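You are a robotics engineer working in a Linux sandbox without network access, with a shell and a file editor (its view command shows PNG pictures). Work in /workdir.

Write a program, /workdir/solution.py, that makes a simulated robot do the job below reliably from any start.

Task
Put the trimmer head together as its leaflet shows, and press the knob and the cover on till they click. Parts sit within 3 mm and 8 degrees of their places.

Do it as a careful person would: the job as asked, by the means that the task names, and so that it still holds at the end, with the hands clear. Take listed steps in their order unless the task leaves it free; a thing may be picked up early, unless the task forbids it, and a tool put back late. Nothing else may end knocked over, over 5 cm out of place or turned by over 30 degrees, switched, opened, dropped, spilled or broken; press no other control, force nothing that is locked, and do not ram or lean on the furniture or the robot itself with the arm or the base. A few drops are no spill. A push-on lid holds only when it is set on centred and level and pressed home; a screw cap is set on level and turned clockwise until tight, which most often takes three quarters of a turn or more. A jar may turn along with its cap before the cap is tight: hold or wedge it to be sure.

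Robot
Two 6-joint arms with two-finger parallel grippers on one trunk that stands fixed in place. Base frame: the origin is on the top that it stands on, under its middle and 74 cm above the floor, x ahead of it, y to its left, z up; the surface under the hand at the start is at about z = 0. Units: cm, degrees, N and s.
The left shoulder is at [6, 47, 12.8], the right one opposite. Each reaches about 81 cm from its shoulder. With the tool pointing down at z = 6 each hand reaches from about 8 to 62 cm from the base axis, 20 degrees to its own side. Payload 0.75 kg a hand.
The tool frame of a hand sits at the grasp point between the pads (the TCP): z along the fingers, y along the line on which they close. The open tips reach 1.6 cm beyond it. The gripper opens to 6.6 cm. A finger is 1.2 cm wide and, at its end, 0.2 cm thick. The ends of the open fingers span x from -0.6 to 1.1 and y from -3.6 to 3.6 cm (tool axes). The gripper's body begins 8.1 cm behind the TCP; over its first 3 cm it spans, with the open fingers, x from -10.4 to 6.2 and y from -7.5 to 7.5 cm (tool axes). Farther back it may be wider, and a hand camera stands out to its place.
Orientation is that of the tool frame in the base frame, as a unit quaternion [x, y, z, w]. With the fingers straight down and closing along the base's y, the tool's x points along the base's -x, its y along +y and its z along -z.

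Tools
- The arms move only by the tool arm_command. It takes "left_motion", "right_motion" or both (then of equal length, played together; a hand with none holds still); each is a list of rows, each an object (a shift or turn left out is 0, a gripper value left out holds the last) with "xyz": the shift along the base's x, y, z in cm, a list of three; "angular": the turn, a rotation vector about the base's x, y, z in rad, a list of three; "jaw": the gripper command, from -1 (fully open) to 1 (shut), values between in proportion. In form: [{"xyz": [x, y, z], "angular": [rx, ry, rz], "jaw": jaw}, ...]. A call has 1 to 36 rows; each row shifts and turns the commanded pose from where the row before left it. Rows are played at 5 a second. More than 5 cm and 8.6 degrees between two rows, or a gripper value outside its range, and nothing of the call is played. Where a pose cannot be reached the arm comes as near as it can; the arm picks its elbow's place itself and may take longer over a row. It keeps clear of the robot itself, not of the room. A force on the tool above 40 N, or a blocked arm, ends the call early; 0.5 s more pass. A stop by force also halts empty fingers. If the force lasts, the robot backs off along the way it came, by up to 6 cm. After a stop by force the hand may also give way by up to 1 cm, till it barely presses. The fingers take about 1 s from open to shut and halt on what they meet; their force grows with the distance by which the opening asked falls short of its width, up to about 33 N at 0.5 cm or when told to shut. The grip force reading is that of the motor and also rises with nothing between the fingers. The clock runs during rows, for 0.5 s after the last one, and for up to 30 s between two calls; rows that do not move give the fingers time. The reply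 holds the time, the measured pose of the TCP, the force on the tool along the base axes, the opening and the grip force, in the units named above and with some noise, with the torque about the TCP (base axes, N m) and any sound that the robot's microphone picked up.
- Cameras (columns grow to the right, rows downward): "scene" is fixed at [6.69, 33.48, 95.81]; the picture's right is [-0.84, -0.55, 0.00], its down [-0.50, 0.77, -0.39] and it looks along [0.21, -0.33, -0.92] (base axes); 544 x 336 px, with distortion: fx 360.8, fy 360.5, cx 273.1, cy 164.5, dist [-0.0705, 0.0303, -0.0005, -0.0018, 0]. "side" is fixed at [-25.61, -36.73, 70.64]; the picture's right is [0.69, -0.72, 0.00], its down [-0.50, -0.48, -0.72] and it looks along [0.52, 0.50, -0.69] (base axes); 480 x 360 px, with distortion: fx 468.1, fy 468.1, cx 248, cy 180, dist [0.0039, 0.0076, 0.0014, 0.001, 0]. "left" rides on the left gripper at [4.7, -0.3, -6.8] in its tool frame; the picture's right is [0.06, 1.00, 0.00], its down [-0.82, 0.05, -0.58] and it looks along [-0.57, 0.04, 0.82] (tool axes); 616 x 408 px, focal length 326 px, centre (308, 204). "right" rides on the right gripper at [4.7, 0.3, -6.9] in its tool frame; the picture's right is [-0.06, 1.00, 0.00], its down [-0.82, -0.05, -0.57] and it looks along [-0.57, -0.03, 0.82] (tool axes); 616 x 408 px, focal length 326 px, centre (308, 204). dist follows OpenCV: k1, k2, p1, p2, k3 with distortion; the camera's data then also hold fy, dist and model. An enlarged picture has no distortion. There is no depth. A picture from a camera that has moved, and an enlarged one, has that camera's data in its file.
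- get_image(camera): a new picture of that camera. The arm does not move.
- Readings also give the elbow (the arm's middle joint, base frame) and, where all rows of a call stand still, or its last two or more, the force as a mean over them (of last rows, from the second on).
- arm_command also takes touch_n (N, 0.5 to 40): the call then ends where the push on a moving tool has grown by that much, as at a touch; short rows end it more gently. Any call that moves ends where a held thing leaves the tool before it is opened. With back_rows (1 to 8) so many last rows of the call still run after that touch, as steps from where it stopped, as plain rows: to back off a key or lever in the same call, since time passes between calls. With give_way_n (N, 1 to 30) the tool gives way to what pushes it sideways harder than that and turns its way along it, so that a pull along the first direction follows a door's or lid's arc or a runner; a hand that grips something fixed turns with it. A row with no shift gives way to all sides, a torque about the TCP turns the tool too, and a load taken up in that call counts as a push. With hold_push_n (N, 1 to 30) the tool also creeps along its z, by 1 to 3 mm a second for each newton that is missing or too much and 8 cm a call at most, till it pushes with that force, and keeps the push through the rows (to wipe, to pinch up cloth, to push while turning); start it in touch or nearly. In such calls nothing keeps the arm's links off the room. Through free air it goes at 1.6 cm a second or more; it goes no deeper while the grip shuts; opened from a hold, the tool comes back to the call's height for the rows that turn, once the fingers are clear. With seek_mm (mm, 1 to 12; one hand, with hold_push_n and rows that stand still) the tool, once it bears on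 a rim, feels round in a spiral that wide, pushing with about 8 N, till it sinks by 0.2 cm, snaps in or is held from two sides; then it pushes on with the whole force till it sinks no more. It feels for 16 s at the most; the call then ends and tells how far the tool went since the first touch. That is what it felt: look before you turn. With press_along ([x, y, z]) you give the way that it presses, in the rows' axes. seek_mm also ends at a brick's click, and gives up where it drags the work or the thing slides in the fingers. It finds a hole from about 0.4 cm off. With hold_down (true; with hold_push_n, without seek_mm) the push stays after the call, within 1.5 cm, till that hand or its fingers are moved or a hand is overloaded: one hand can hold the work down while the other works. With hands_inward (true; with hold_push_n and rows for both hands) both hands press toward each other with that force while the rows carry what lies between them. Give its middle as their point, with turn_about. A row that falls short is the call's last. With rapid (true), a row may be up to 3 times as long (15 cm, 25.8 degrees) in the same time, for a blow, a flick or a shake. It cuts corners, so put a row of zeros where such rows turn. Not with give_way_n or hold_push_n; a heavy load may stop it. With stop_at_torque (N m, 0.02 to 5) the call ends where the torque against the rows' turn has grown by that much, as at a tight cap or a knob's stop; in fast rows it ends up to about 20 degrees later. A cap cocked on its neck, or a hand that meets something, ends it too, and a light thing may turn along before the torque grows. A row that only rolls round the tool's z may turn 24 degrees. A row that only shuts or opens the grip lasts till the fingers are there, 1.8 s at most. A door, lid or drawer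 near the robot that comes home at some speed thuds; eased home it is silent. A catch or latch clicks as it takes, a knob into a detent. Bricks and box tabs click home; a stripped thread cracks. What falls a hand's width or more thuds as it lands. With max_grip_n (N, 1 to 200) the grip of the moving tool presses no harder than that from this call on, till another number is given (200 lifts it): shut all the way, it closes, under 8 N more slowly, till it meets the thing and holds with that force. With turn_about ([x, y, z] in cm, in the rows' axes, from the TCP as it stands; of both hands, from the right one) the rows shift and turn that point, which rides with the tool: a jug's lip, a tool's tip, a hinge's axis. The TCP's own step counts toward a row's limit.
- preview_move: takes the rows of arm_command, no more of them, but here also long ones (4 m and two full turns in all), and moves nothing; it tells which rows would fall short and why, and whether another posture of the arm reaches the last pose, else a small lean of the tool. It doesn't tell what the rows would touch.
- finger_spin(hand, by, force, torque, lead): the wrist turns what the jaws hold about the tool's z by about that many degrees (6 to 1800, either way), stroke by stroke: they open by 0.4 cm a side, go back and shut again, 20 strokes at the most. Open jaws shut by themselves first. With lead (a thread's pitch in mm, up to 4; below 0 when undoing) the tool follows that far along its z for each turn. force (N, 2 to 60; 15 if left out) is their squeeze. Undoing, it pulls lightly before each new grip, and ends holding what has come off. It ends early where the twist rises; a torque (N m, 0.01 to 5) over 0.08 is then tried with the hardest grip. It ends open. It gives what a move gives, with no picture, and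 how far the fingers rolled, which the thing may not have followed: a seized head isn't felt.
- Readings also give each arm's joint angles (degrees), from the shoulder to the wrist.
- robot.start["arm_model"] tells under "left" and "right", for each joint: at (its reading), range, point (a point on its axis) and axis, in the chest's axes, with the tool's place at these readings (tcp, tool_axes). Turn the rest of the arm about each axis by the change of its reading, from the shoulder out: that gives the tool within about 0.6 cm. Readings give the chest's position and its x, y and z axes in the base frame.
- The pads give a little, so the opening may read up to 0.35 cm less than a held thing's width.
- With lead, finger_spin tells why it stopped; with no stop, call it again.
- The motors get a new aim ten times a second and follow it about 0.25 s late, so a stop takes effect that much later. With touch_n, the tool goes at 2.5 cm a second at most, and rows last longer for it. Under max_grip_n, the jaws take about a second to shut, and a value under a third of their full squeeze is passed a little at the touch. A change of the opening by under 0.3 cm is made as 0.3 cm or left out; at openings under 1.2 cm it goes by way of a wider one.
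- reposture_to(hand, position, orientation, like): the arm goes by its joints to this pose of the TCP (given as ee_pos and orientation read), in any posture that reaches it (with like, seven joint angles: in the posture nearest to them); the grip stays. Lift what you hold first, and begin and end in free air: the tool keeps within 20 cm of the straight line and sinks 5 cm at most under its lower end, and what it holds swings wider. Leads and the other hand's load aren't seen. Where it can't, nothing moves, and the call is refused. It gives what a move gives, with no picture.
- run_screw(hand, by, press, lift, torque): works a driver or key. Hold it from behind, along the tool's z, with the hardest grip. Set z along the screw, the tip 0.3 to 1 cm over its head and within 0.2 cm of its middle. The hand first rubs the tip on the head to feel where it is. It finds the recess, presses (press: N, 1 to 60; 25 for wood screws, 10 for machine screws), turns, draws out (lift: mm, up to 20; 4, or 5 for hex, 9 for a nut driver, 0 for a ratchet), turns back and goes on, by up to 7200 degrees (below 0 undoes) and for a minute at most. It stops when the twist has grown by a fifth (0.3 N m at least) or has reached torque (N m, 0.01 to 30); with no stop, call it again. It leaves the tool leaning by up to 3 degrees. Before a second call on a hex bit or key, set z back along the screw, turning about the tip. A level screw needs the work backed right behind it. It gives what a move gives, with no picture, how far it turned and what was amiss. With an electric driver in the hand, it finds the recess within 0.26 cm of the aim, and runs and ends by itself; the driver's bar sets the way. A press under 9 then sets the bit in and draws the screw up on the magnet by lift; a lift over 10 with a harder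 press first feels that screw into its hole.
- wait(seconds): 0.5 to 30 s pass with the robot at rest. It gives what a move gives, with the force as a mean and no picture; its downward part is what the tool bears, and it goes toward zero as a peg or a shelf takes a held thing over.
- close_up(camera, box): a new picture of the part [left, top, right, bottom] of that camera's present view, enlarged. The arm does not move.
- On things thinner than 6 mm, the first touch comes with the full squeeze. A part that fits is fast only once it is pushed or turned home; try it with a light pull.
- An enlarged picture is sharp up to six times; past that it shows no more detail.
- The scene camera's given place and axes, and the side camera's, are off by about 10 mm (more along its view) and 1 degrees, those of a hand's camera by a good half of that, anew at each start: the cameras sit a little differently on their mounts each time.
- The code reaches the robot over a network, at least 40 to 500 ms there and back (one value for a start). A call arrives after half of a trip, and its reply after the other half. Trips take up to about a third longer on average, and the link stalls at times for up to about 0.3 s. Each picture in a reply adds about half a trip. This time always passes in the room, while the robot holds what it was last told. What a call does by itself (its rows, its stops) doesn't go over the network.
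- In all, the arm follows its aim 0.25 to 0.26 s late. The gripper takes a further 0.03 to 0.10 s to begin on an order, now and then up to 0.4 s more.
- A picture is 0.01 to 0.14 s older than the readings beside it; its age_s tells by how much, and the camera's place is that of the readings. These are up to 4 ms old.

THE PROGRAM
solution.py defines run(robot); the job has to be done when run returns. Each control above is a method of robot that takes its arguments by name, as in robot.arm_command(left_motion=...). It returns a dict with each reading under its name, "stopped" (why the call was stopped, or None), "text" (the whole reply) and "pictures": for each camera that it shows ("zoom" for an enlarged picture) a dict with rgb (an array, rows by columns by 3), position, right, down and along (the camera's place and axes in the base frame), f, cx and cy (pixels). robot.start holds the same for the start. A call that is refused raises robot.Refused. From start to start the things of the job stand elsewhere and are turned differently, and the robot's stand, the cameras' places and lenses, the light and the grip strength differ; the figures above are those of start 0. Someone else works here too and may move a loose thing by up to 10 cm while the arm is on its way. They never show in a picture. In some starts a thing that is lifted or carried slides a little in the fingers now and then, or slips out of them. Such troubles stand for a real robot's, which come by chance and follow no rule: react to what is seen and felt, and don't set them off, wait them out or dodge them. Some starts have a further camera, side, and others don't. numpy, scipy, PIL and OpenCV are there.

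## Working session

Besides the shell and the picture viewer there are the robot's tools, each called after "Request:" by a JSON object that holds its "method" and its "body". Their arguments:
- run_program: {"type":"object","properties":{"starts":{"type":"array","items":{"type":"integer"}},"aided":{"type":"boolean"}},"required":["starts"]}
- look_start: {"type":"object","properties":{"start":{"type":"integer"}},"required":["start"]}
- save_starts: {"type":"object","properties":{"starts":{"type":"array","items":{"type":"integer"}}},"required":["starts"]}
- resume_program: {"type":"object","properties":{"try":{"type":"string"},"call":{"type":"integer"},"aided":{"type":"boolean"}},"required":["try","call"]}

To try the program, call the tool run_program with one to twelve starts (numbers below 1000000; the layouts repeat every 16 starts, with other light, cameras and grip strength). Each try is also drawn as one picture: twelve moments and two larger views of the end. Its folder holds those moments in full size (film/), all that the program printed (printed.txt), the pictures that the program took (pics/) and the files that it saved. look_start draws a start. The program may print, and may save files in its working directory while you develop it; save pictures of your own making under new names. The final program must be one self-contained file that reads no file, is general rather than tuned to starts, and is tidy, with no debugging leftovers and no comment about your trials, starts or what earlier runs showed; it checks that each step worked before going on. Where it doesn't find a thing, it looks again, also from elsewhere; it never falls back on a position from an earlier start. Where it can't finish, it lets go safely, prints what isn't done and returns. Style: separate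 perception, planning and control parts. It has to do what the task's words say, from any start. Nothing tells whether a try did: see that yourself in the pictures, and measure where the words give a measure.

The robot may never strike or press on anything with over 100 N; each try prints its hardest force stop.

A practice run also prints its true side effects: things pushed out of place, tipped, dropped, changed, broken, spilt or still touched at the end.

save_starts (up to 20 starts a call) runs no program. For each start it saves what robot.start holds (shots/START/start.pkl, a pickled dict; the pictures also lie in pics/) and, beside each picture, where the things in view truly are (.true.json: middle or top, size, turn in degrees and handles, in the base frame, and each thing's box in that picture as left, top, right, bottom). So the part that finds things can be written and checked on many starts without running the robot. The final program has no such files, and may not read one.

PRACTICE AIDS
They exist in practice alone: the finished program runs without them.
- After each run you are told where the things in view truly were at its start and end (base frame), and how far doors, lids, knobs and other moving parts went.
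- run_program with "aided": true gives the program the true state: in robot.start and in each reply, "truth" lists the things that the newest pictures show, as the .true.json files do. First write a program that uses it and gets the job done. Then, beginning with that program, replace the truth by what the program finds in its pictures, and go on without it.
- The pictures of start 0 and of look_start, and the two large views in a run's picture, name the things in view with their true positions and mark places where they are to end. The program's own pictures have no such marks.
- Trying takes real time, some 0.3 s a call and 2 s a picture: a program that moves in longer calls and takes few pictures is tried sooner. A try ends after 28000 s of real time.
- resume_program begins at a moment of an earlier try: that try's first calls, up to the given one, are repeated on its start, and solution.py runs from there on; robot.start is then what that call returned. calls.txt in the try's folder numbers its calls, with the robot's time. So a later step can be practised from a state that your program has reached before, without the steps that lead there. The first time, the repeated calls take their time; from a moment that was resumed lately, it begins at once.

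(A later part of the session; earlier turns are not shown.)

```bash
cd /workdir && grep -n "RUMMAGE spring" -A32 runs/032_start54/notes.txt | head -36 | cut -c1-150; grep -n "SETBACK there is no way" -B8 runs/032_start51/notes.txt | head -10 | cut -c1-150;  grep -n "RUMMAGE eyelet" -A32 runs/032_start56/notes.txt | head -50 | cut -c1-150; ls -la runs/032_start54/keep.pkl
```

```text
506:[362] RUMMAGE spring cpu 79
507-[363]     l 7r tip [31.59 14.2  13.12] w6.6 [4.0, -6.6, 0.7]  
508-[365]   find#274 l housing TRAC 0.78 n806 at [31.82 12.57  0.  ] yaw 171.8 d [-0.03 -0.01  0.  ] [ 0.1 -0.1  0. ]
509-[366]   find#275 l spring PROP 0.49 n617 at [31.63 12.8   3.34] yaw 48.3 d [-0.19  0.22  1.53] [  -0.5  -15.9 -122.9]
510-[367]   find#276 l spring REST 0.46 n487 at [28.55 11.5   0.38] yaw 178.8 d [-0.4  -1.48 -0.02] [ -0.   -0.  178.8]
511-[367]   find#277 l spring PROP 0.49 n369 at [28.76 11.24 -0.35] yaw 123.8 d [-0.19 -1.75 -1.15] [ -1.8  10.4 123.5]
512-[367]   find#278 l spring REST 0.68 n425 at [27.62 11.13  1.33] yaw 19.2 d [-0.03 -1.86 -0.06] [ 0.  -0.1 19.2]
513-[368]   find#279 l spring REST 0.45 n517 at [28.59 11.46  0.37] yaw 127.9 d [-0.91  0.62 -0.03] [ -0.    0.  127.9]
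514-[368]   find#280 l spring PROP 0.46 n380 at [28.52 11.19 -0.74] yaw -120.7 d [-0.98  0.35 -1.54] [  -1.3    1.6 -120.7]
515-[368]   find#281 l spring REST 0.69 n463 at [27.66 11.02  1.35] yaw 18.5 d [-0.54  0.18 -0.04] [-0.  -0.  18.6]
516-[369]   find#282 l spring REST 0.24 n236 at [31.68 12.12  0.4 ] yaw 97.5 d [0.27 2.41 0.  ] [-0.   0.  97.5]
517-[369]   find#283 l spring PROP 0.24 n312 at [31.43 12.45  0.54] yaw 143.1 d [ 0.02  2.75 -0.26] [ 16.4  -7.7 142.2]
518-[369]   find#284 l spring REST 0.20 n382 at [29.68 10.02  1.39] yaw -72.7 d [-0.43  0.31 -0.  ] [-112.   -49.    28.3]
519-[370]   find#285 l spring REST 0.10 n272 at [35.83 10.07  0.4 ] yaw 97.4 d [ 2.27 -0.19  0.  ] [ 0.  -0.  97.4]
520-[370]   find#286 l spring PROP 0.14 n414 at [35.51 10.18  1.66] yaw 96.7 d [ 1.95 -0.07  0.86] [-9.7 -0.  96.5]
521-[370]   find#287 l spring REST 0.10 n340 at [32.1   9.88  1.39] yaw -25.6 d [-0.16 -0.37  0.  ] [-87.7 -94.8  54.7]
522-[371]   find#288 l spring REST 0.21 n197 at [36.74 11.61  0.4 ] yaw -54.6 d [ 2.05 -0.56  0.  ] [  0.    0.  -54.6]
523-[371]   find#289 l spring PROP 0.26 n339 at [36.76 11.96  2.25] yaw -56.1 d [ 2.07 -0.21  1.45] [  3.6 -21.7 -55.4]
524-[371]   find#290 l spring REST 0.17 n202 at [37.92 11.43  1.38] yaw 166.6 d [ 4.53 -0.73 -0.  ] [ -0.   -0.  166.6]
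525-[372]   find#291 l spring REST 0.09 n249 at [36.25 13.99  0.4 ] yaw -120.6 d [ 2.11 -0.32 -0.  ] [   0.     0.  -120.6]
526-[372]   find#292 l spring PROP 0.14 n372 at [36.19 13.85  1.97] yaw -137.6 d [ 2.04 -0.46  1.17] [   6.2   -7.8 -137.4]
527-[372]   find#293 l spring REST 0.11 n296 at [34.81 13.96  1.38] yaw 22.0 d [ 1.96 -0.35 -0.  ] [-0.  0. 22.]
528-[373]   find#294 l spring REST 0.25 n322 at [31.87 13.22  0.4 ] yaw -166.4 d [-0.36 -2.22  0.  ] [   0.    -0.  -166.4]
529-[373]   find#295 l spring PROP 0.28 n423 at [31.96 13.01  1.36] yaw -129.0 d [-0.27 -2.43  0.56] [  -0.7  -11.  -128.7]
530-[373]   find#296 l spring REST 0.14 n280 at [31.05 12.4   1.39] yaw 179.3 d [ 0.12 -3.05 -0.  ] [107.4  61.1  35.3]
531-[374]   find#297 l spring REST 0.24 n405 at [29.99 12.89  0.4 ] yaw -52.3 d [-0.09 -2.    0.  ] [ -0.    0.  -52.3]
532-[374]   find#298 l spring PROP 0.32 n529 at [29.79 12.99  2.5 ] yaw -54.4 d [-0.29 -1.91  1.7 ] [ -6.6  -4.1 -54.3]
533-[374]   find#299 l spring REST 0.24 n329 at [28.6  12.89  1.38] yaw 116.5 d [-0.18 -2.   -0.01] [120.   -3.7  -2.1]
534-[375]     l 5r tip [30.45 15.49 18.07] w6.6 [1.2, -2.1, -2.2]  
535-[376] SCAN left cpu 89
536-[376] OVERVIEW cpu 89
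537-[377]     l 18r tip [27.67 47.12 26.37] w6.6 [2.7, -0.6, 3.0]  
538-[380]     r 14r tip [ 41.21 -19.61  19.35] w6.6 [-6.9, -7.2, -3.6]  
--
750:[431] RUMMAGE spring cpu 122
751-[432]     r 10r tip [ 27.69 -47.06  26.47] w6.6 [3.5, 0.5, 1.9]  
304-[189]   find#193 r eyelet PROP 0.43 n145 at [ 30.86 -12.59  -0.4 ] yaw 63.8 d [-0.14 -0.34 -0.8 ] [ 1.4 -5.8 63.7]
305-[189]   find#194 r hub PROP 0.33 n294 at [ 31.24 -12.08  -1.5 ] yaw -0.0 d [ 0.24  0.17 -1.9 ] [ 4.9 -7.4 -0. ]
306-[189]   find#195 r spring PROP 0.27 n595 at [ 30.61 -12.89   4.  ] yaw 143.4 d [-0.39 -0.64  3.6 ] [ -9.2 -15.8 142.5]
307-[189]   find#196 r eyelet REST 0.85 n201 at [ 30.57 -13.09   0.48] yaw 63.7 d [ 0.47 -0.84 -0.01] [-0.  -0.  63.8]
308-[189]   find#197 r hub REST 0.41 n146 at [ 30.23 -11.51   1.29] yaw -27.1 d [-0.77  0.74 -0.89] [-21.3 -88.3 -21.3]
309-[189]   find#198 r spring REST 0.24 n422 at [ 32.18 -13.04   1.03] yaw -89.3 d [ 2.48 -0.79  0.04] [ 36.5 139.7  80.7]
310-[189] OVERVIEW cpu 59
311-[190]     r 19r tip [ 27.76 -47.1   26.41] w6.59 [1.7, 1.7, 0.5]  
312:[192] SETBACK there is no way to take the eyelet
--
107:[101] RUMMAGE eyelet cpu 22
108-[102]     l 15r tip [32.41  1.51 12.32] w6.57 [-0.9, 0.8, -3.6]  
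109-[104]   find#49 l housing TRAC 0.85 n591 at [32.1   0.98  0.  ] yaw -82.7 d [ 0.02 -0.03  0.  ] [-0.  0. -0.]
110-[105]   find#50 l eyelet PROP 0.38 n268 at [32.41 -3.17  2.52] yaw -83.3 d [-0.3   0.66  0.52] [ 5.6  1.5 -0.6]
111-[106]   find#51 l eyelet PROP 0.39 n93 at [31.85  6.19  2.26] yaw -83.8 d [0.37 0.4  0.26] [ 1.9 -5.3 -1.1]
112-[107]   find#52 l eyelet REST 0.30 n176 at [32.85 -3.3   0.39] yaw 98.2 d [ 0.38 -1.4  -0.01] [-0.   0.  98.2]
113-[107]   find#53 l eyelet PROP 0.44 n156 at [32.43 -3.54  1.82] yaw 95.9 d [-0.04 -1.64  1.02] [-1.3  6.6 95.8]
114-[107]   find#54 l eyelet REST 0.31 n208 at [31.89 -3.46  1.41] yaw 97.7 d [ 0.32 -1.56  0.53] [89.9  6.1  6.1]
115-[108]   find#55 l eyelet REST 0.22 n79 at [36.54 -1.44  0.4 ] yaw 135.3 d [ 2.15 -0.64 -0.  ] [  0.    0.  135.3]
116-[108]   find#56 l eyelet PROP 0.34 n98 at [35.97 -1.98  1.34] yaw 140.6 d [ 1.57 -1.19  0.54] [ -4.2   4.3 140.5]
117-[108]   find#57 l eyelet REST 0.26 n182 at [34.46 -2.73  1.4 ] yaw 132.4 d [ 0.97 -1.93  0.51] [85.5 33.2 33.2]
118-[109]   find#58 l eyelet REST 0.21 n111 at [36.88  1.2   0.4 ] yaw 160.9 d [ 1.91 -0.15 -0.  ] [ -0.   -0.  160.9]
119-[109]   find#59 l eyelet PROP 0.37 n132 at [37.23  1.05  0.86] yaw 1.4 d [ 2.26 -0.3   0.06] [ -1.7 -10.9   1.4]
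120-[109]   find#60 l eyelet REST 0.22 n120 at [36.88  2.23  1.4 ] yaw 3.7 d [2.81 0.89 0.51] [ 71.  -66.5 -66.5]
121-[110]   find#61 l eyelet REST 0.15 n138 at [34.59  4.54  0.4 ] yaw 48.4 d [0.72 1.27 0.  ] [ 0.   0.  48.4]
122-[110]   find#62 l eyelet PROP 0.17 n101 at [34.64  4.87  0.48] yaw 65.2 d [ 0.77  1.6  -0.32] [ 8.2 -4.1 65. ]
123-[110]   find#63 l eyelet REST 0.20 n206 at [33.97  4.99  1.4 ] yaw 47.5 d [1.   1.72 0.51] [ 85.5 -33.2 -33.2]
124-[111]   find#64 l eyelet REST 0.21 n120 at [31.5  5.1  0.4] yaw 97.2 d [-0.23  1.25 -0.  ] [-0.  -0.  97.2]
125-[111]   find#65 l eyelet PROP 0.25 n124 at [31.5   5.08  1.12] yaw 97.6 d [-0.23  1.23  0.32] [-3.7 -2.8 97.5]
126-[111]   find#66 l eyelet REST 0.16 n154 at [31.15  5.3   1.4 ] yaw 105.6 d [0.32 1.45 0.51] [89.4 12.2 12.2]
127-[112]   find#67 l eyelet REST 0.26 n92 at [28.03  2.82  0.4 ] yaw 160.5 d [-1.78  0.07 -0.  ] [  0.   -0.  160.5]
128-[112]   find#68 l eyelet PROP 0.23 n108 at [28.3   2.9   1.15] yaw 149.9 d [-1.51  0.15  0.35] [ -2.6  -1.3 149.9]
129-[112]   find#69 l eyelet REST 0.27 n153 at [28.02  2.11  1.4 ] yaw 163.5 d [-0.89 -0.64  0.51] [76.3 57.  57. ]
130-[113]   find#70 l eyelet REST 0.32 n142 at [27.58  1.07  0.4 ] yaw 169.5 d [-1.65  0.47  0.  ] [  0.1  -0.  169.5]
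131-[113]   find#71 l eyelet PROP 0.41 n73 at [27.56  0.72  0.69] yaw 6.4 d [-1.66  0.12 -0.11] [4.4 4.6 6.3]
132-[113]   find#72 l eyelet REST 0.29 n193 at [27.71  1.72  1.4 ] yaw 2.5 d [-0.62  1.11  0.51] [ 70.4 -67.4 -67.5]
133-[114]   find#73 l eyelet REST 0.30 n85 at [29.75 -3.51  0.4 ] yaw 55.2 d [-0.58 -2.2  -0.  ] [-0.   0.  55.2]
134-[114]   find#74 l eyelet PROP 0.37 n181 at [29.41 -2.6   2.1 ] yaw 52.0 d [-0.92 -1.28  1.3 ] [-6.6  5.7 51.9]
135-[114]   find#75 l eyelet REST 0.26 n91 at [29.18 -2.72  1.4 ] yaw 40.2 d [-0.24 -1.4   0.51] [ 83.8 -38.9 -38.9]
136-[115]     l 27r tip [27.5  46.87 26.17] w6.57 [3.8, -1.7, 2.8]  
137-[116]     r 18r tip [31.75 -6.52 19.4 ] w6.6 [-2.8, -5.7, -2.0]  
138-[117] SCAN right cpu 29
139-[118]   find#76 r eyelet REST 0.78 n186 at [35.38 21.96 -0.02] yaw 110.0 d [-0.12 -0.79 -0.02] [  0.  -0. 110.]
--
218:[190] RUMMAGE eyelet cpu 37
219-[191]     l 14r tip [32.58  1.48 12.85] w6.6 [-5.0, 9.4, -1.5]  
220-[193]   find#101 l housing TRAC 0.83 n598 at [31.94  1.02 -0.01] yaw -82.6 d [ 0.03 -0.02 -0.01] [-0.   0.  -0.1]
221-[194]   find#102 l eyelet PROP 0.49 n95 at [31.91  6.05  2.11] yaw -78.9 d [0.59 0.23 0.11] [3.5 0.3 3.7]
222-[195]   find#103 l eyelet REST 0.39 n105 at [32.37 -3.74  0.4 ] yaw 97.7 d [ 0.05 -1.88  0.  ] [ 0.   0.  97.7]
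223-[195]   find#104 l eyelet PROP 0.56 n92 at [32.65 -3.87  0.93] yaw 97.9 d [ 0.33 -2.01  0.13] [-11.5   6.7  97.5]
224-[195]   find#105 l eyelet REST 0.42 n94 at [31.65 -3.74  1.4 ] yaw 97.3 d [ 0.23 -1.88  0.52] [89.9  5.8  5.8]
225-[196]   find#106 l eyelet REST 0.25 n80 at [36.36 -1.42  0.4 ] yaw 137.9 d [ 2.12 -0.66  0.  ] [  0.   -0.  137.9]
226-[196]   find#107 l eyelet PROP 0.33 n116 at [36.39 -1.19  1.14] yaw 150.3 d [ 2.15 -0.44  0.34] [ -5.5   0.7 150.2]
227-[196]   find#108 l eyelet REST 0.28 n193 at [34.47 -2.63  1.4 ] yaw 136.6 d [ 1.13 -1.88  0.51] [84.6 36.4 36.4]
228-[197]   find#109 l eyelet REST 0.25 n123 at [36.58  1.4   0.4 ] yaw 1.1 d [ 1.76  0.01 -0.  ] [-0.   0.   1.1]
229-[197]   find#110 l eyelet PROP 0.38 n198 at [36.1   1.88  3.66] yaw 5.8 d [1.28 0.49 2.86] [ -1.7 -17.5   5.7]
230-[197]   find#111 l eyelet REST 0.20 n117 at [36.65  0.2   1.4 ] yaw 172.3 d [ 2.73 -1.19  0.51] [72.7 63.6 63.6]
231-[198]   find#112 l eyelet REST 0.20 n186 at [34.39  4.24  0.4 ] yaw 45.4 d [ 0.68  0.92 -0.  ] [ 0.  -0.  45.4]
232-[198]   find#113 l eyelet PROP 0.20 n100 at [34.45  4.88  0.78] yaw 65.7 d [ 0.74  1.57 -0.02] [ 4.4 -4.5 65.7]
233-[198]   find#114 l eyelet REST 0.20 n195 at [33.1   5.46  1.4 ] yaw 56.3 d [0.28 2.14 0.51] [ 87.2 -26.4 -26.4]
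-rw-r--r-- 1 agent agent 686296347 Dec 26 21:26 runs/032_start54/keep.pkl
```

```bash
cd /workdir && wc -l src/*.py && cat src/k_job.py
```

```text
  107 src/a_geom.py
   81 src/b_shape.py
  221 src/c_parts.py
  222 src/d_fit.py
   68 src/e_chain.py
  100 src/f_survey.py
  197 src/g_sight.py
  265 src/h_bench.py
  179 src/i_arm.py
  235 src/j_scout.py
  221 src/k_job.py
 1896 total


class Job:
    """Puts the trimmer head together step by step, and takes up a step again when it goes wrong."""

    PECKS = [(0, 0), (0, 0), (0, 0.06), (0, -0.06), (0.06, 0), (-0.06, 0), (0.05, 0.1), (-0.05, -0.1), (-0.1, 0.05), (0.1, -0.05)]
    PUSHES = (8, 14, 19, 24, 28, 32)
    GRIP, PATIENCE = 15, 24

    def __init__(self, robot):
        self.robot, self.scout = robot, Scout(robot)
        self.arms, self.bench, self.planner = self.scout.arms, self.scout.bench, self.scout.planner

    def run(self):
        troubled = False
        for _ in range(self.PATIENCE):
            try:
                if troubled:
                    self.recover()
                if not self.scout.calibrated:
                    self.scout.prepare()
                while self.bench.steps_left():
                    self.advance()
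                break
            except (Setback, self.robot.Refused) as setback:
                print("Taking a step up again:", setback)
                troubled = True
            except Stuck as reason:
                print("Giving up:", reason)
                break
        self.withdraw()
        left = [kind.name for kind, _ in self.bench.steps_left()]
        print("Not fitted: " + ", ".join(left) if left else "The trimmer head is together.")

    def advance(self):
        """Fits the next part, or moves it or the housing to where it can be fitted."""
        bench, planner = self.bench, self.planner
        if self.scout.seek():
            return
        kind, seat = bench.steps_left()[0]
        if bench.housing.rest is None or not bench.loose(kind):
            raise Stuck(f"the {kind.name if bench.housing.rest is not None else 'housing'} is nowhere to be seen")
        fitters, most = planner.fitters(kind, seat)
        if not fitters:
            part, seat, fitters, most = bench.housing, None, self.arms, 0
        else:
            part = min(bench.loose(kind), key=lambda part: min(norm(part.last - arm.chain.shoulder) for arm in fitters))
        route = next(planner.routes(part, seat, fitters, most), None)
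        if route is None or not route[3]:
            self.scout.overview()
            route = next(planner.routes(part, seat, fitters, most), None)
        if route is None:
            part.rest = None
            raise Setback(f"there is no way to take the {part.kind.name}")
        arm, grasp, tool, direct = route
        part.tried.append((arm, grasp))
        self.take(arm, part, grasp, tool)
        if direct:
            part.seat = self.fit(arm, seat)
            if not self.scout.sits(arm, part) and not kind.clicks:
                part.seat, part.searches = None, 1
                raise Setback(f"the {kind.name} is not in its seat")
        else:
            self.put(arm, planner.staging(arm, part, arm.load.hold, grasp.opening, fitters))

    def take(self, arm, part, grasp, tool):
        """Grasps a loose part and lifts it."""
        def look(doubt):
            if not self.scout.measure(Sight(arm), part, doubt):
                part.rest = None
                raise Setback(f"the {kind.name} is not where it was")
            return min((part.rest @ alike @ inv(grasp.hold) for alike in kind.alike), key=lambda other: norm(gap(tool, other)))

        kind = part.kind
        clear = apply(part.rest, kind.hull)[:, 2].max() + 1.0 - apply(tool, TIP)[2]
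        for back in (7, 4, 2):
            far = raised(tool, clear) @ pose(-back * UP)
            if np.isfinite(self.planner.cost(arm, far, hand_hull(WIDEST), part, room=1.0)):
                self.scout.move(arm, far, WIDEST)
                tool = look(1.5)
                break
        self.scout.move(arm, raised(tool, clear), grasp.opening, pace=2.0)
        arm.settle(raised(tool, clear), within=0.15)
        tool = look(0.8)
        arm.go(tool, 0.7)
        arm.settle(tool)
        look(0.4)
        arm.jaws(0, self.GRIP)
        if abs(arm.opening - grasp.width + 0.1) > 0.35 or not self.scout.measure(Sight(arm), part, 0.5):
            part.rest = None
            raise Setback(f"the {kind.name} is not in the fingers as it should be")
        arm.load, part.rest = Load(part, inv(arm.tool) @ part.rest, arm.opening), None
        self.lift(arm)

    def lift(self, arm, least=1.5):
        """Takes the hand straight up, till it and its load are clear of the housing."""
        points, housing = apply(arm.tool, arm.hull()), self.bench.housing
        over = np.linalg.norm(points[:, :2] - housing.last[:2], axis=1) < HOUSING.radius + 0.5
        top = max([HOUSING.height] + [part.seat[2, 3] + part.kind.height for part in self.bench.seated])
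        arm.rise(max(least, top + 1 - points[over, 2].min(initial=np.inf)))

    def watch(self, arm, doubt):
        """Looks at what the hand holds and, given how far off it may be, at the housing."""
        sight, housing = Sight(arm), self.bench.housing
        if not self.scout.measure_hold(sight, arm.load):
            raise Setback(f"the {arm.load.part.kind.name} is not seen in the fingers")
        if self.scout.measure(sight, housing, doubt, arm.load) is False:
            housing.rest = None
            raise Setback("the housing is not where it was")

    def peer(self, arm, above):
        """Looks at the housing from above it, or from beside that pose if the load is so wide as to hide it."""
        if arm.load.part.kind.radius > 3:
            asides = [above @ pose(polar(8.5, angle * DEG).tolist() + [0]) for angle in (90, -90, 60, -60)]
            options = ranked((self.planner.cost(arm, aside, arm.hull(), room=1) + norm(gap(arm.tool, aside)[:3]) / 4, aside)
                             for aside in asides)
            if options:
                self.scout.move(arm, options[0][1], pace=2.5)
                return self.watch(arm, 1.2)
        self.scout.move(arm, above, pace=2.5)
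        self.watch(arm, 1.2)

    def fit(self, arm, seat):
        """Sets the held part into the housing and lets go; gives its pose there."""
        def goal(rise, turn=0.0, shift=(0, 0)):
            return self.bench.housing.rest @ pose((*shift, rise)) @ seat @ upright(0, 0, 0, turn) @ inv(load.hold)

        def height():
            return (arm.tool @ load.hold)[2, 3] - seat[2, 3]

        def sink(shift):
            """Lowers the part; where it is held up, presses it lightly and tries its turns. Gives the last of them."""
            free = True
            for turn in kind.turns:
                stalled = False
                while not stalled:
                    before = height()
                    if free:
                        arm.go(goal(max(before - 0.45, -0.2), turn, shift), 0.15, free=False)
                    else:
                        arm.press(goal(before, turn, shift), load.hold[:3, 3], 3.5)
                    moved = before - height() > 0.15
                    stalled, free = not (moved or free), moved
                    if height() < (0.38 if stalled else 0.2):
                        return turn
            return turn

        load, kind, first = arm.load, arm.load.part.kind, arm.load.part.kind.turns[0]
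        home = 0.6 if kind.clicks else kind.entry * 0.6
        seat = self.planner.seating(arm, kind, load.hold, load.width, seat, held=True)[1]
        if seat is None:
            raise Setback(f"the {kind.name} can't be fitted as it is held")
        for attempt, shift in enumerate(self.PECKS):
            if attempt == 0 or kind.radius > 3 and attempt % 2 == 0:
                self.peer(arm, goal(kind.entry + 2.5, first))
                self.scout.move(arm, goal(kind.entry + 2.5, first), pace=2.5)
            arm.go(goal(kind.entry + 0.7, first), 0.6)
            arm.settle(goal(kind.entry + 0.7, first), load.hold[:3, 3])
            self.watch(arm, 0.5)
            arm.go(goal(kind.entry + 0.25, first, shift), 0.3)
            arm.settle(goal(kind.entry + 0.25, first, shift), load.hold[:3, 3], 0.04, 0.15, 10)
            turn = sink(shift)
            if height() < home:
                self.watch(arm, 0.5)
                if height() < home and self.push_home(arm, lambda: goal(height(), turn)):
                    self.let_go(arm)
                    return seat @ upright(0, 0, 0, turn)
            arm.go(raised(arm.tool, kind.entry + 0.5 - height()), 0.4, free=False)
        raise Setback(f"the {kind.name} does not go in")

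    def push_home(self, arm, here):
        """Presses the held part down, a snap fit till it clicks; tells whether that worked."""
        load, before = arm.load, arm.clicks
        if load.part.kind.clicks:
            arm.jaws(0)
        for force in self.PUSHES if load.part.kind.clicks else (3,):
            arm.press(here(), load.hold[:3, 3], force)
            if arm.clicks > before:
                break
        arm.press(here(), load.hold[:3, 3], 0)
        return arm.clicks > before or not load.part.kind.clicks

    def let_go(self, arm):
        load, arm.load = arm.load, None
        place = arm.tool @ load.hold
        load.part.last = apply(place, load.part.kind.middle)
        arm.jaws(min(load.width + 1.4, WIDEST))
        arm.rise(load.part.kind.highest(place) + 1.2 - apply(arm.tool, TIP)[2])

    def put(self, arm, place):
        """Stands the held part on the bench."""
        load = arm.load
        if place is None:
            place = load.part.kind.resting(load.origin[:3, 3], (arm.tool @ load.hold)[:3, :3])
        self.scout.move(arm, raised(place, 1.5) @ inv(load.hold), pace=2.5)
        self.scout.measure_hold(Sight(arm), load)
        arm.go(raised(place, 0.4) @ inv(load.hold), 0.5)
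        arm.go(raised(place, -0.25) @ inv(load.hold), 0.2, free=False)
        self.let_go(arm)

    def recover(self):
        """Gets the hands clear and empty."""
        for arm in self.arms:
            arm.jaws(0 if arm.load else min(arm.opening + 1.4, WIDEST), self.GRIP)
            if arm.load:
                self.lift(arm)
                self.put(arm, self.planner.refuge(arm))
            elif self.bench.housing.last is not None and apply(arm.tool, TIP)[2] < 9:
                self.lift(arm, 3)

    def withdraw(self):
        """Lets go of what is still held, and takes the hands away."""
        for action in [self.recover] * any(arm.load for arm in self.arms) + [partial(self.scout.park, arm) for arm in self.arms]:
            try:
                action()
            except (Setback, self.robot.Refused) as setback:
                print("Could not withdraw:", setback)


def run(robot):
    Job(robot).run()
```

```bash
cd /workdir && cat src/j_scout.py src/h_bench.py
```

```text
class Scout:
    """Takes the cameras to where they can find the parts, and keeps the bench's record up to date."""

    GRID = [(x, y * side, 1.0) for x, y in [(28, 0), (30, 22), (42, 0), (14, 12), (44, 24), (16, 32), (30, 42), (4, 24), (54, 12),
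                                            (48, 44)] for side in (1, -1)]
    DISTANCES = [(32, 26, 20, 40), (27, 33, 21, 40), (22, 28, 36)]

    def __init__(self, robot):
        self.robot = robot
        self.arms = [Arm(robot, side) for side in ("left", "right")]
        self.bench = Bench([arm.chain.shoulder for arm in self.arms])
        self.planner = Planner(self.bench, self.arms)
        self.survey = Survey([arm.calibration for arm in self.arms])
        self.fixed = [camera for camera in ("scene", "side") if camera in robot.start["pictures"]]
        self.charts, self.calibrated = [], False

    def park(self, arm):
        goal = pose(np.r_[arm.chain.shoulder[:2] + (22, 0), 28], hand_down(0))
        if norm(gap(arm.tool, goal)[:3]) > 5:
            arm.travel(self.planner.way(arm, goal, arm.hull()))

    def move(self, arm, goal, opening=None, skip=None, pace=3.5):
        for other in self.arms:
            if other is not arm:
                self.park(other)
        corners = self.planner.way(arm, goal, arm.hull(opening), skip)
        try:
            arm.travel(corners, pace, opening)
        except Blocked:
            arm.refused.append(corners[-1])
            raise

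    def look_at(self, point, distances, arms=None, **how):
        """A sight of a point from the best place that an arm reaches, or None."""
        arm, tool = self.planner.outlook(point, distances, arms, **how)
        if arm is None:
            return None
        self.move(arm, tool, WIDEST)
        return Sight(arm)

    def overview(self):
        """Looks at the bench with the fixed cameras, the arms out of their way."""
        for arm in self.arms:
            self.park(arm)
        pictures = [Picture(self.robot.get_image(camera=camera)["pictures"][camera]) for camera in self.fixed]
        self.charts = [Chart(picture, picture.told) for picture in pictures]
        self.bench.bumps = self.charts[0].bumps()

    def patches(self, chart, colour):
        return [point for point in chart.patches(colour) if self.bench.vacant(point, chart.eye)]

    def leads(self, parts):
        """Points to look at for missing parts: where they last were, where their colours show, then everywhere."""
        yield from [part.last * (1, 1, 0) + UP for part in parts if part.last is not None]
        if all(part.place is not None for part in parts):
            return
        self.overview()
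        for rank in range(6):
            for chart, colour in itertools.product(self.charts, dict.fromkeys(part.kind.colour for part in parts)):
                if any(part.rest is None and part.kind.colour == colour for part in parts):
                    yield from self.patches(chart, colour)[rank:rank + 1]
        yield from np.array(self.GRID)

    def sweep(self, parts, distances, arms=None):
        """Sights of one lead after another, till these parts are found."""
        sights = []
        for point in self.leads(parts):
            if all(part.place is not None for part in parts):
                return
            ring = point + lifted(polar(5.0, np.arange(8) * np.pi / 4), 0)
            if not any(sight.shows(ring).all() and norm(point - sight.eye[:3, 3]) < 42 for sight in sights):
                sight = self.look_at(point, distances, arms, slant=15 * DEG)
                if sight:
                    sights.append(sight)
                    yield sight

    def prepare(self):
        """Finds the leaflet and the housing, and learns from the housing how the arms' readings err."""
        for arm in self.arms:
            self.survey.add(arm.calibration, None, Sight(arm).fit_fingers())
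        self.overview()
        self.bench.leaflet = find_leaflet(self.charts)
        first = self.spot_housing()
        arms = sorted(self.arms, key=lambda arm: arm.side != first.side)
        stays = [self.calibrate(arm, 5) for arm in arms]
        for arm in arms:
            if self.survey.merge(*stays[-2:]):
                break
            stays.append(self.calibrate(arm, 2))
        self.bench.housing.lies(stays[-1].level)
        self.measure_leaflet()
        self.calibrated = True

    def spot_housing(self, arms=None):
        """Finds the housing with a camera whose pose is known but roughly, and gives the sight that showed it."""
        housing = self.bench.housing
        housing.rest = None
        for distances in self.DISTANCES:
            for sight in self.sweep([housing], distances, arms):
                for point in self.patches(sight.chart(), HOUSING.colour)[:3]:
                    fit = self.fit_housing(sight, upright(*point[:2]), 3.0)
                    if fit:
                        housing.lies(Stay(fit.found).level)
                        return sight
        raise Stuck("the housing is nowhere to be seen")

    @staticmethod
    def fit_housing(sight, guess, doubt):
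        guesses = [raised(guess, z) for z in ((-1.5, -0.5, 0.5, 1.5) if doubt > 2 else (0,))]
        fit = sight.find(HOUSING, guesses, doubt, UNKNOWN, any_turn=doubt > 2)
        return fit if fit.share > 0.62 and fit.count > 100 else None

    def calibrate(self, arm, count):
        """Looks at the housing with the wrist in postures as different as may be, and gives its latest stay."""
        housing, used, stay, views = self.bench.housing, [], None, []
        for _ in range(count + 7):
            views = views or [(cost, tool, arm.angles_for(tool)) for distance in (19, 25, 32, 40) for cost, tool
                              in self.planner.outlooks(arm, housing.last, distance, 18 * DEG, 4, (-15, 0, 15))]
            if not views:
                break
            _, tool, angles = max(views, key=lambda view: -view[0] / 12 + min(
                [norm((view[2] - other) * (1, 1, 1, 2, 2, 0.7)) for other in used], default=0))
            used.append(angles)
            self.move(arm, tool, WIDEST)
            sight = Sight(arm)
            fit = self.fit_housing(sight, stay.place, 1.5) if stay else self.fit_housing(sight, housing.rest, 4.5)
            if fit is None:
                self.spot_housing([arm])
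                stay, views, count = None, [], count + bool(stay)
                continue
            stay = stay or Stay(fit.found)
            fit.place = min((fit.place @ alike for alike in HOUSING.alike),
                            key=lambda place: norm(gap(sight.eye @ place, stay.place)[3:]))
            self.survey.add(arm.calibration, sight.angles, fit, stay)
            housing.lies(stay.level)
            count -= 1
            if count == 0:
                return stay
        raise Setback(f"the {arm.side} hand's camera doesn't get to see the housing")

    def measure_leaflet(self):
        """Looks at the corners of the leaflet's foot from near by."""
        rough = self.bench.leaflet
        points = np.array([(44, 15, 0), (44, -15, 0)]) if rough is None else apply(
            rough, [(0, side * (LEAFLET_HALF_WIDTH - 4), 0) for side in (-1, 1)])
        sights = [self.look_at(point, (32, 38), slant=15 * DEG, room=4) for point in points]
        found = find_leaflet([sight.chart() for sight in sights if sight])
        if rough is None or found is not None and norm(found[:3, 3] - rough[:3, 3]) < 8:
            self.bench.leaflet = found

    def scan(self, sight):
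        """Notes the missing parts that a sight shows on the bench."""
        bench, chart = self.bench, sight.chart()
        for colour in dict.fromkeys(part.kind.colour for part in bench.missing):
            kinds = list(dict.fromkeys(part.kind for part in bench.parts if part.kind.colour == colour))
            ring = lifted(polar(kinds[0].radius, np.arange(12) * np.pi / 6), 0)
            for point in self.patches(chart, colour)[:6]:
                wanted = [part for part in bench.missing if part.kind in kinds]
                if not wanted or norm(point - sight.eye[:3, 3]) > 48 or sight.shows(point + ring).mean() < 0.8:
                    continue
                fit = sight.identify(point, kinds, bench.around(point), {HOUSING: bench.shape_of(bench.housing)},
                                     any(part.searches > 1 for part in wanted))
                for part in wanted:
                    if fit and fit.kind is part.kind and bench.vacant(apply(fit.found, part.kind.middle), sight.eye):
                        part.lies(fit.found)

    def rummage(self, part):
        """Looks for a missing part in and on the housing."""
        bench, housing, kind = self.bench, self.bench.housing, part.kind
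        sight = self.look_at(housing.last, (21, 25, 30), slant=15 * DEG)
        if sight is None:
            return
        self.measure(sight, housing, 1.2)
        others, fits = bench.around(housing.last, part), []
        for seat in (seat for other, seat in bench.steps_left() if other is kind):
            guesses = [housing.rest @ raised(seat, z) @ spin for z in (0, kind.entry / 2, kind.entry)
                       for spin in kind.standing((0, 0))]
            fits.append(sight.find(kind, guesses, 1.2, PROPPED, others, any_turn=True))
        for point in apply(housing.rest, lifted(polar(2.9, np.arange(8) * np.pi / 4), 1.4)) if kind.radius < 2 else ():
            fits.append(sight.identify(point, [kind], others, {}, True, floor=0.4))
        fits = [fit for fit in fits if fit and fit.share > CERTAIN and fit.count >= ENOUGH
                and all(norm(fit.found[:3, 3] - place[:3, 3]) > 0.7 or other is not kind for other, place in others)]
        if fits:
            part.lies(max(fits, key=lambda fit: fit.evidence).found)

    def seek(self):
        """Looks for the missing parts that it hasn't yet given up on; tells whether there were any."""
        bench = self.bench
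        parts = [part for part in bench.missing if part.searches < len(self.DISTANCES)]
        distances = self.DISTANCES[min((part.searches for part in parts), default=0)]
        for part in parts:
            part.searches += 1
            if part.searches > 1 and part.last is not None and bench.housing.rest is not None:
                self.rummage(part)
        for sight in self.sweep(parts, distances):
            self.scan(sight)
        return bool(parts)

    def sits(self, arm, part):
        """Tells whether a part shows in its seat."""
        housing = self.bench.housing
        for distances in ((21, 25, 30), (17, 28, 34)):
            sight = self.look_at(housing.last, distances, [arm], slant=15 * DEG)
            if sight and self.measure(sight, housing, 1.2, any_turn=True):
                fit = sight.find(part.kind, [part.place], 0.1, SEATED, self.bench.around(housing.last, part))
                off, ray = gap(part.place, fit.found), unit(housing.last - sight.eye[:3, 3])
                if fit.share > SURE and norm(np.cross(off[:3], ray)) < 0.25 and norm(off[:3]) < 0.7 and norm(off[3:5]) < 7 * DEG:
                    return True
        return False

    def measure(self, sight, part, doubt, load=None, any_turn=False):
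        """Measures a resting part anew; tells whether it is still there, or gives None if it is hidden."""
        others = self.bench.around(part.last, part) + ([(load.part.kind, sight.tool @ load.hold)] if load else [])
        spread = TRACKED if part.rest[2, 3] == 0 else PROPPED
        fit = sight.find(part.kind, [part.rest], doubt, spread, others, self.bench.shape_of(part), any_turn=any_turn)
        if fit.count < ENOUGH * (2 if part.kind is HOUSING else 1):
            return None
        if fit.share > SURE:
            part.lies(fit.found)
        return fit.share > SURE

    def measure_hold(self, sight, load):
        """Measures how a part lies in the fingers, in which it may have slid; tells whether it is still there."""
        kind, known = load.part.kind, sight.tool @ load.hold
        others = self.bench.around(known[:3, 3])
        swung = [known @ pose(turn=rot(load.hold[1, :3] * lean * DEG)) for lean in (0, -12, 12)] + [raised(known, -1.1)]
        slid_fit = sight.find(kind, swung, 0.7, HELD, others)
        fit = sight.find(kind, [known], 0.05, HELD, others, picture=slid_fit.picture)
        fit = slid_fit if slid_fit.share > fit.share + 0.04 else fit
        if fit.share < SURE - 0.1:
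            return False
        load.hold = inv(sight.tool) @ fit.found
        return True


# ----------------------------------------------------------------------------
# Planning
# ----------------------------------------------------------------------------

class Part:
    """A part that lies loose at `rest`, sits in the housing at `seat`, or, with neither, is held or yet to be found."""

    def __init__(self, kind, housing=None):
        self.kind, self.housing = kind, housing
        self.rest = self.seat = self.last = None
        self.searches, self.tried = 0, []

    def lies(self, place):
        """Notes where it rests, and takes it to stand flat on the top if it nearly does."""
        flat = tilt_of(place) < 1.6 * DEG and abs(place[2, 3]) < 0.2
        self.rest, self.seat = upright(*place[:2, 3], 0, yaw_of(place)) if flat else place, None
        self.last, self.searches = apply(place, self.kind.middle), 0

    @property
    def place(self):
        if self.seat is None:
            return self.rest
        return None if self.housing.rest is None else self.housing.rest @ self.seat


class Bench:
    """What is known of the things on the bench."""

    POST = np.array([(0, 6, 0, 10), (0, 3.5, 0, 80)], float)
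    ARM_BASE = np.array([(0, 10.9, 0, 8), (0, 8.8, 0, 18)], float)

    def __init__(self, shoulders):
        self.housing = Part(HOUSING)
        self.parts = [self.housing] + [Part(kind, self.housing) for kind, _ in STEPS]
        self.fixtures = [(np.eye(4), self.POST)] + [(upright(*at[:2]), self.ARM_BASE) for at in shoulders]
        self.leaflet, self.bumps = None, np.zeros((0, 2))

    @property
    def seated(self):
        return [part for part in self.parts if part.seat is not None]

    @property
    def missing(self):
        return [part for part in self.parts if part.seat is None and part.rest is None]

    def loose(self, kind):
        return [part for part in self.parts if part.kind is kind and part.rest is not None]

    def steps_left(self):
        return [(kind, seat) for kind, seat in STEPS
                if not any(part.kind is kind and norm(part.seat[:2, 3] - seat[:2, 3]) < 2 for part in self.seated)]

    def shape_of(self, part):
        """A part's shape, the housing's together with all that sits in it."""
        if part is not self.housing:
            return part.kind.shape
        shape = Shape()
        for kind, place in [(HOUSING, np.eye(4))] + [(other.kind, other.seat) for other in self.seated]:
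            shape.add(kind.shape, place)
        return shape

    def others(self, part):
        """The parts in known places, less this one and what sits in it."""
        return [other for other in self.parts if other.place is not None and other is not part
                and not (part is self.housing and other.seat is not None)]

    def around(self, point, part=None):
        """The kinds and poses of the other parts near a point."""
        return [(other.kind, other.place) for other in self.others(part) if norm(other.place[:3, 3] - point) < 16]

    def vacant(self, point, eye):
        """Whether an eye sees a point of the top rather than something that is known."""
        line = point + np.outer(np.arange(0, 45, 1.5), unit(eye[:3, 3] - point))
        return self.gaps(line)[1:].min() > 0.5

    def gaps(self, points, skip=None):
        """How far each point is from the top, the leaflet and each other thing: a row for each thing."""
        rows = [points[:, 2]]
        if self.leaflet is not None:
            x, y, z = apply(inv(self.leaflet), points).T
            rows.append(np.max([(LEAFLET_SLOPE * z - x) / np.hypot(1, LEAFLET_SLOPE), np.abs(y) - LEAFLET_HALF_WIDTH,
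                                z - LEAFLET_HEIGHT, x - 20], axis=0) - 0.7)
        for place, bulk in self.fixtures + [(part.place, part.kind.bulk) for part in self.others(skip)]:
            x, y, z = apply(inv(place), points).T[:, :, None]
            inner, outer, foot, top = bulk.T
            across = np.maximum(np.where(inner > 0, inner - np.hypot(x, y), -np.inf), np.hypot(x, y) - outer)
            along = np.maximum(foot - z, z - top)
            outside = np.hypot(np.maximum(across, 0), np.maximum(along, 0))
            rows.append((outside + np.minimum(np.maximum(across, along), 0)).min(1))
        return np.array(rows)


def hand_down(yaw, lean=(0, 0)):
    """The tool's axes with the fingers down, turned by yaw, and then leant about the base's x and y."""
    return rot([*lean, 0]) @ rot(UP * yaw) @ np.diag([-1.0, 1, -1])


def ranked(options):
    """Options of the form (cost, ...), the cheapest first and without the impossible ones."""
    return sorted((option for option in options if np.isfinite(option[0])), key=lambda option: option[0])


class Planner:
    """Chooses arms, grasps, viewpoints and ways that the arms can reach and that keep clear of things."""

    RELAY, OVER_ALL = 7.0, 7.0

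    def __init__(self, bench, arms):
        self.bench, self.arms = bench, arms

    def cost(self, arm, tool, hull, skip=None, rise=0.0, room=0.1, margin=1.0):
        """How awkward a pose is, from which the tool must be able to rise by `rise`."""
        angles = arm.angles_for(tool, margin) if lean_of(tool) < 62 * DEG else None
        above = arm.angles_for(raised(tool, rise), margin) if rise and angles is not None else angles
        if above is None:
            return np.inf
        gaps = self.bench.gaps(apply(tool, hull), skip).min(1)
        if gaps.min() < room:
            return np.inf
        stretch = max(0.0, 45 * DEG - above[2]) / (12 * DEG)
        return ((lean_of(tool) / 0.22) ** 2 + (angles[5] / 1.8) ** 2 + stretch ** 2
                + 1.5 * (np.maximum(room + 1.8 - gaps[1:], 0) ** 2).sum())

    def outlooks(self, arm, point, distance, slant=25 * DEG, room=2.5, sways=(0,)):
        """Poses in which the hand's camera sees a point from a distance, `slant` off the tool's axis."""
        out = point[:2] - arm.chain.shoulder[:2]
        bearing = np.arctan2(out[1], out[0])
        ray = np.array([-np.sin(slant), 0, np.cos(slant)])
        hull, options = hand_hull(WIDEST), []
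        for yaw, reach, sway in itertools.product(np.arange(-150, 151, 30), (-20, 0, 15, 30, 45), sways):
            turn = hand_down(bearing + yaw * DEG, polar(reach * DEG, bearing - np.pi / 2) + polar(sway * DEG, bearing))
            tool = pose(point - turn @ (arm.calibration.mount[:3, 3] + distance * ray), turn)
            oblique = np.arccos(-(turn @ ray)[2])
            if apply(tool, hull)[:, 2].min() > self.OVER_ALL:
                options.append((self.cost(arm, tool, hull, room=room) + (oblique / 0.4) ** 2, tool))
        return ranked(options)

    def outlook(self, point, distances, arms=None, **how):
        """The best arm and pose for a look at a point, from the first distance that allows one."""
        for distance in distances:
            for _, arm, tool in ranked((cost, arm, tool) for arm in arms or self.arms
                                       for cost, tool in self.outlooks(arm, point, distance, **how)[:1]):
                return arm, tool
        return None, None

    def picks(self, part):
        """Each arm's best poses for each grasp of a loose part."""
        options, rise, skip = [], part.kind.height / 2 + 2, None if part is self.bench.housing else part
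        for arm, grasp in itertools.product(self.arms, part.kind.grasps):
            hull, extra = hand_hull(grasp.opening), grasp.cost + 1.5 * part.tried.count((arm, grasp))
            tools = [part.rest @ alike @ inv(grasp.hold) for alike in part.kind.alike]
            options += ranked((self.cost(arm, tool, hull, skip, rise) + extra, arm, grasp, tool) for tool in tools)[:2]
        return ranked(options)

    def seating(self, arm, kind, hold, width, seat, held=False):
        """The cost of fitting a part that is held like this, and its best pose in the housing's frame.

        A hold that is only planned must leave a margin for how it will turn out.
        """
        hull, options = hand_hull(width), []
        lean, room, margin = (45 * DEG, -0.25, 0.0) if held else (kind.lean + DEG, 0.05, 1.0)
        for alike in kind.alike:
            tools = [self.bench.housing.rest @ seat @ alike @ upright(0, 0, 0, turn) @ inv(hold)
                     for turn in {min(kind.turns), max(kind.turns)}]
            if lean_of(tools[0]) < lean:
                cost = max(self.cost(arm, tool, hull, None, kind.entry + 2.5, room, margin) for tool in tools)
                options.append((cost, seat @ alike))
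        return (ranked(options) or [(np.inf, None)])[0]

    def fitters(self, kind, seat):
        """The arms that can fit a part well, and the most that fitting it may cost before a relay is better."""
        level = [grasp for grasp in kind.grasps if lean_of(grasp.hold) < kind.lean + DEG and not grasp.cost]
        costs = [min(self.seating(arm, kind, grasp.hold, grasp.width, seat)[0] for grasp in level) for arm in self.arms]
        most = min(costs) + self.RELAY
        return [arm for arm, cost in zip(self.arms, costs) if cost < most - 1], most

    def stagings(self, part, fitters):
        """Free places on the bench that one of these arms reaches with ease, the best first."""
        x, y = (axis.ravel() for axis in np.meshgrid(np.arange(12, 50, 1.5), np.arange(-36, 36.1, 1.5)))
        spots = lifted(np.column_stack([x, y]), 1.0)
        free = self.bench.gaps(spots, part)[1:].min(0)
        if len(self.bench.bumps):
            free = np.minimum(free, np.linalg.norm(spots[:, None, :2] - self.bench.bumps, axis=2).min(1) + 1)
        free -= part.kind.radius
        extent = 5.0 if part.kind is HOUSING else 0.0
        strain = np.min([self.strain(arm, spots, extent) for arm in fitters], axis=0)
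        costs = strain + np.maximum(4.5 - free, 0) ** 2 + np.linalg.norm(spots - self.bench.housing.last, axis=1) / 15
        return [(cost, spot[:2]) for cost, spot in ranked(zip(np.where(free > 1.5, costs, np.inf), spots))]

    @staticmethod
    def strain(arm, spots, extent):
        out = spots[:, :2] - arm.chain.shoulder[:2]
        reach = np.linalg.norm(out, axis=1)
        swing = np.abs(np.arctan2(out[:, 1], out[:, 0])) + extent / reach
        beyond = np.max([reach + extent - 51, 28 - reach + extent, (swing - 66 * DEG) * reach, 0 * reach], axis=0)
        return np.where(beyond < 6, (beyond / 3) ** 2, np.inf)

    def staging(self, arm, part, hold, opening, fitters, keep_off=0.0):
        """Where a held part can be stood upright for one of these arms to take it on; None if nowhere."""
        hull, options = hand_hull(opening), []
        stands = [spin @ alike for spin in spins(12) for alike in part.kind.alike if alike[0, 0] > 0.999]
        steep = min(lean_of(stand @ inv(hold)) for stand in stands) - 35 * DEG
        reached = [option for option in self.stagings(part, fitters)
                   if norm(option[1] - arm.chain.shoulder[:2]) < 58 + 20 * np.sin(steep + 35 * DEG)
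                   and norm(option[1] - self.bench.housing.last[:2]) >= keep_off]
        for cost, spot in reached[:60:2]:
            for stand in stands:
                place = upright(*spot) @ stand
                if steep > 0:
                    place = self.tipped(part.kind, place, place @ inv(hold), min(steep, 18 * DEG))
                options.append((cost + self.cost(arm, place @ inv(hold), hull, part, 2.5), place))
        return (ranked(options) or [(np.inf, None)])[0][1]

    def refuge(self, arm):
        """Where to put a load down again: where it was taken from, if that is still fit for it."""
        load, housing = arm.load, self.bench.housing
        hull, home = hand_hull(load.width + 1.4), upright(*load.origin[:2, 3])
        keep_off = load.part.kind.radius + HOUSING.radius + (10.5 if housing.rest is None else 1)
        if norm(home[:2, 3] - housing.last[:2]) > keep_off:
            places = [home @ spin @ inv(home) @ load.origin for spin in spins(12)]
            for _, place in ranked((self.cost(arm, place @ inv(load.hold), hull, rise=2), place) for place in places):
                return place
        return self.staging(arm, load.part, load.hold, load.width + 1.4, [arm], keep_off)

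    @staticmethod
    def tipped(kind, place, tool, angle):
        """A part's pose on the edge of its foot, tipped so that the tool leans less."""
        tipped = pose(place[:3, 3], rot(unit(np.cross(tool[:3, 2], -UP)) * angle) @ place[:3, :3])
        return raised(tipped, -apply(tipped, kind.hull)[:, 2].min())

    def routes(self, part, seat, fitters, most):
        """The picks of a part from which it can go on, to its seat or else by way of a staging place."""
        options = []
        for cost, arm, grasp, tool in self.picks(part):
            onward = np.inf if seat is None or grasp.cost else self.seating(arm, part.kind, grasp.hold, grasp.width, seat)[0]
            options.append((cost + min(onward, most), arm, grasp, tool, onward < most))
        for _, arm, grasp, tool, direct in ranked(options):
            if direct or self.staging(arm, part, grasp.hold, grasp.opening, fitters) is not None:
                yield arm, grasp, tool, direct

    def way(self, arm, goal, hull, skip=None):
        """The joint angles at the corners of the lowest way to a pose that keeps its distance from all things."""
        def gaps(angles):
            return self.bench.gaps(apply(arm.calibration.tool(angles), hull), skip).min(1)

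        def above(angles, height):
            tool = arm.calibration.tool(angles)
            rise = height - apply(tool, hull)[:, 2].min()
            inward = unit((arm.chain.shoulder - tool[:3, 3]) * (1, 1, 0))
            higher = (arm.angles_for(pose(UP * rise + inward * back) @ tool, 0.5) for back in range(20) if rise > 0.3)
            return next((other for other in higher if other is not None), angles)

        start, end = arm.angles, arm.solve(goal)
        nearest = np.minimum(gaps(start), gaps(end))
        need, options = np.r_[min(nearest[0], self.OVER_ALL), np.minimum(nearest[1:], 2.0)] - 0.2, []
        for height in (0, 3.5, 5, 6.5, 8.5, 11, 15, 20, 28):
            corners = [start, above(start, height), above(end, height), end]
            path = [angles for a, b in zip(corners, corners[1:]) for angles in arm.between(a, b, 1.8)]
            options.append((max((need - gaps(angles)).max() for angles in path), corners))
            if options[-1][0] <= 0:
                break
        corners = ranked(options)[0][1]
        return [b for a, b in zip(corners, corners[1:]) if b is not a]
```

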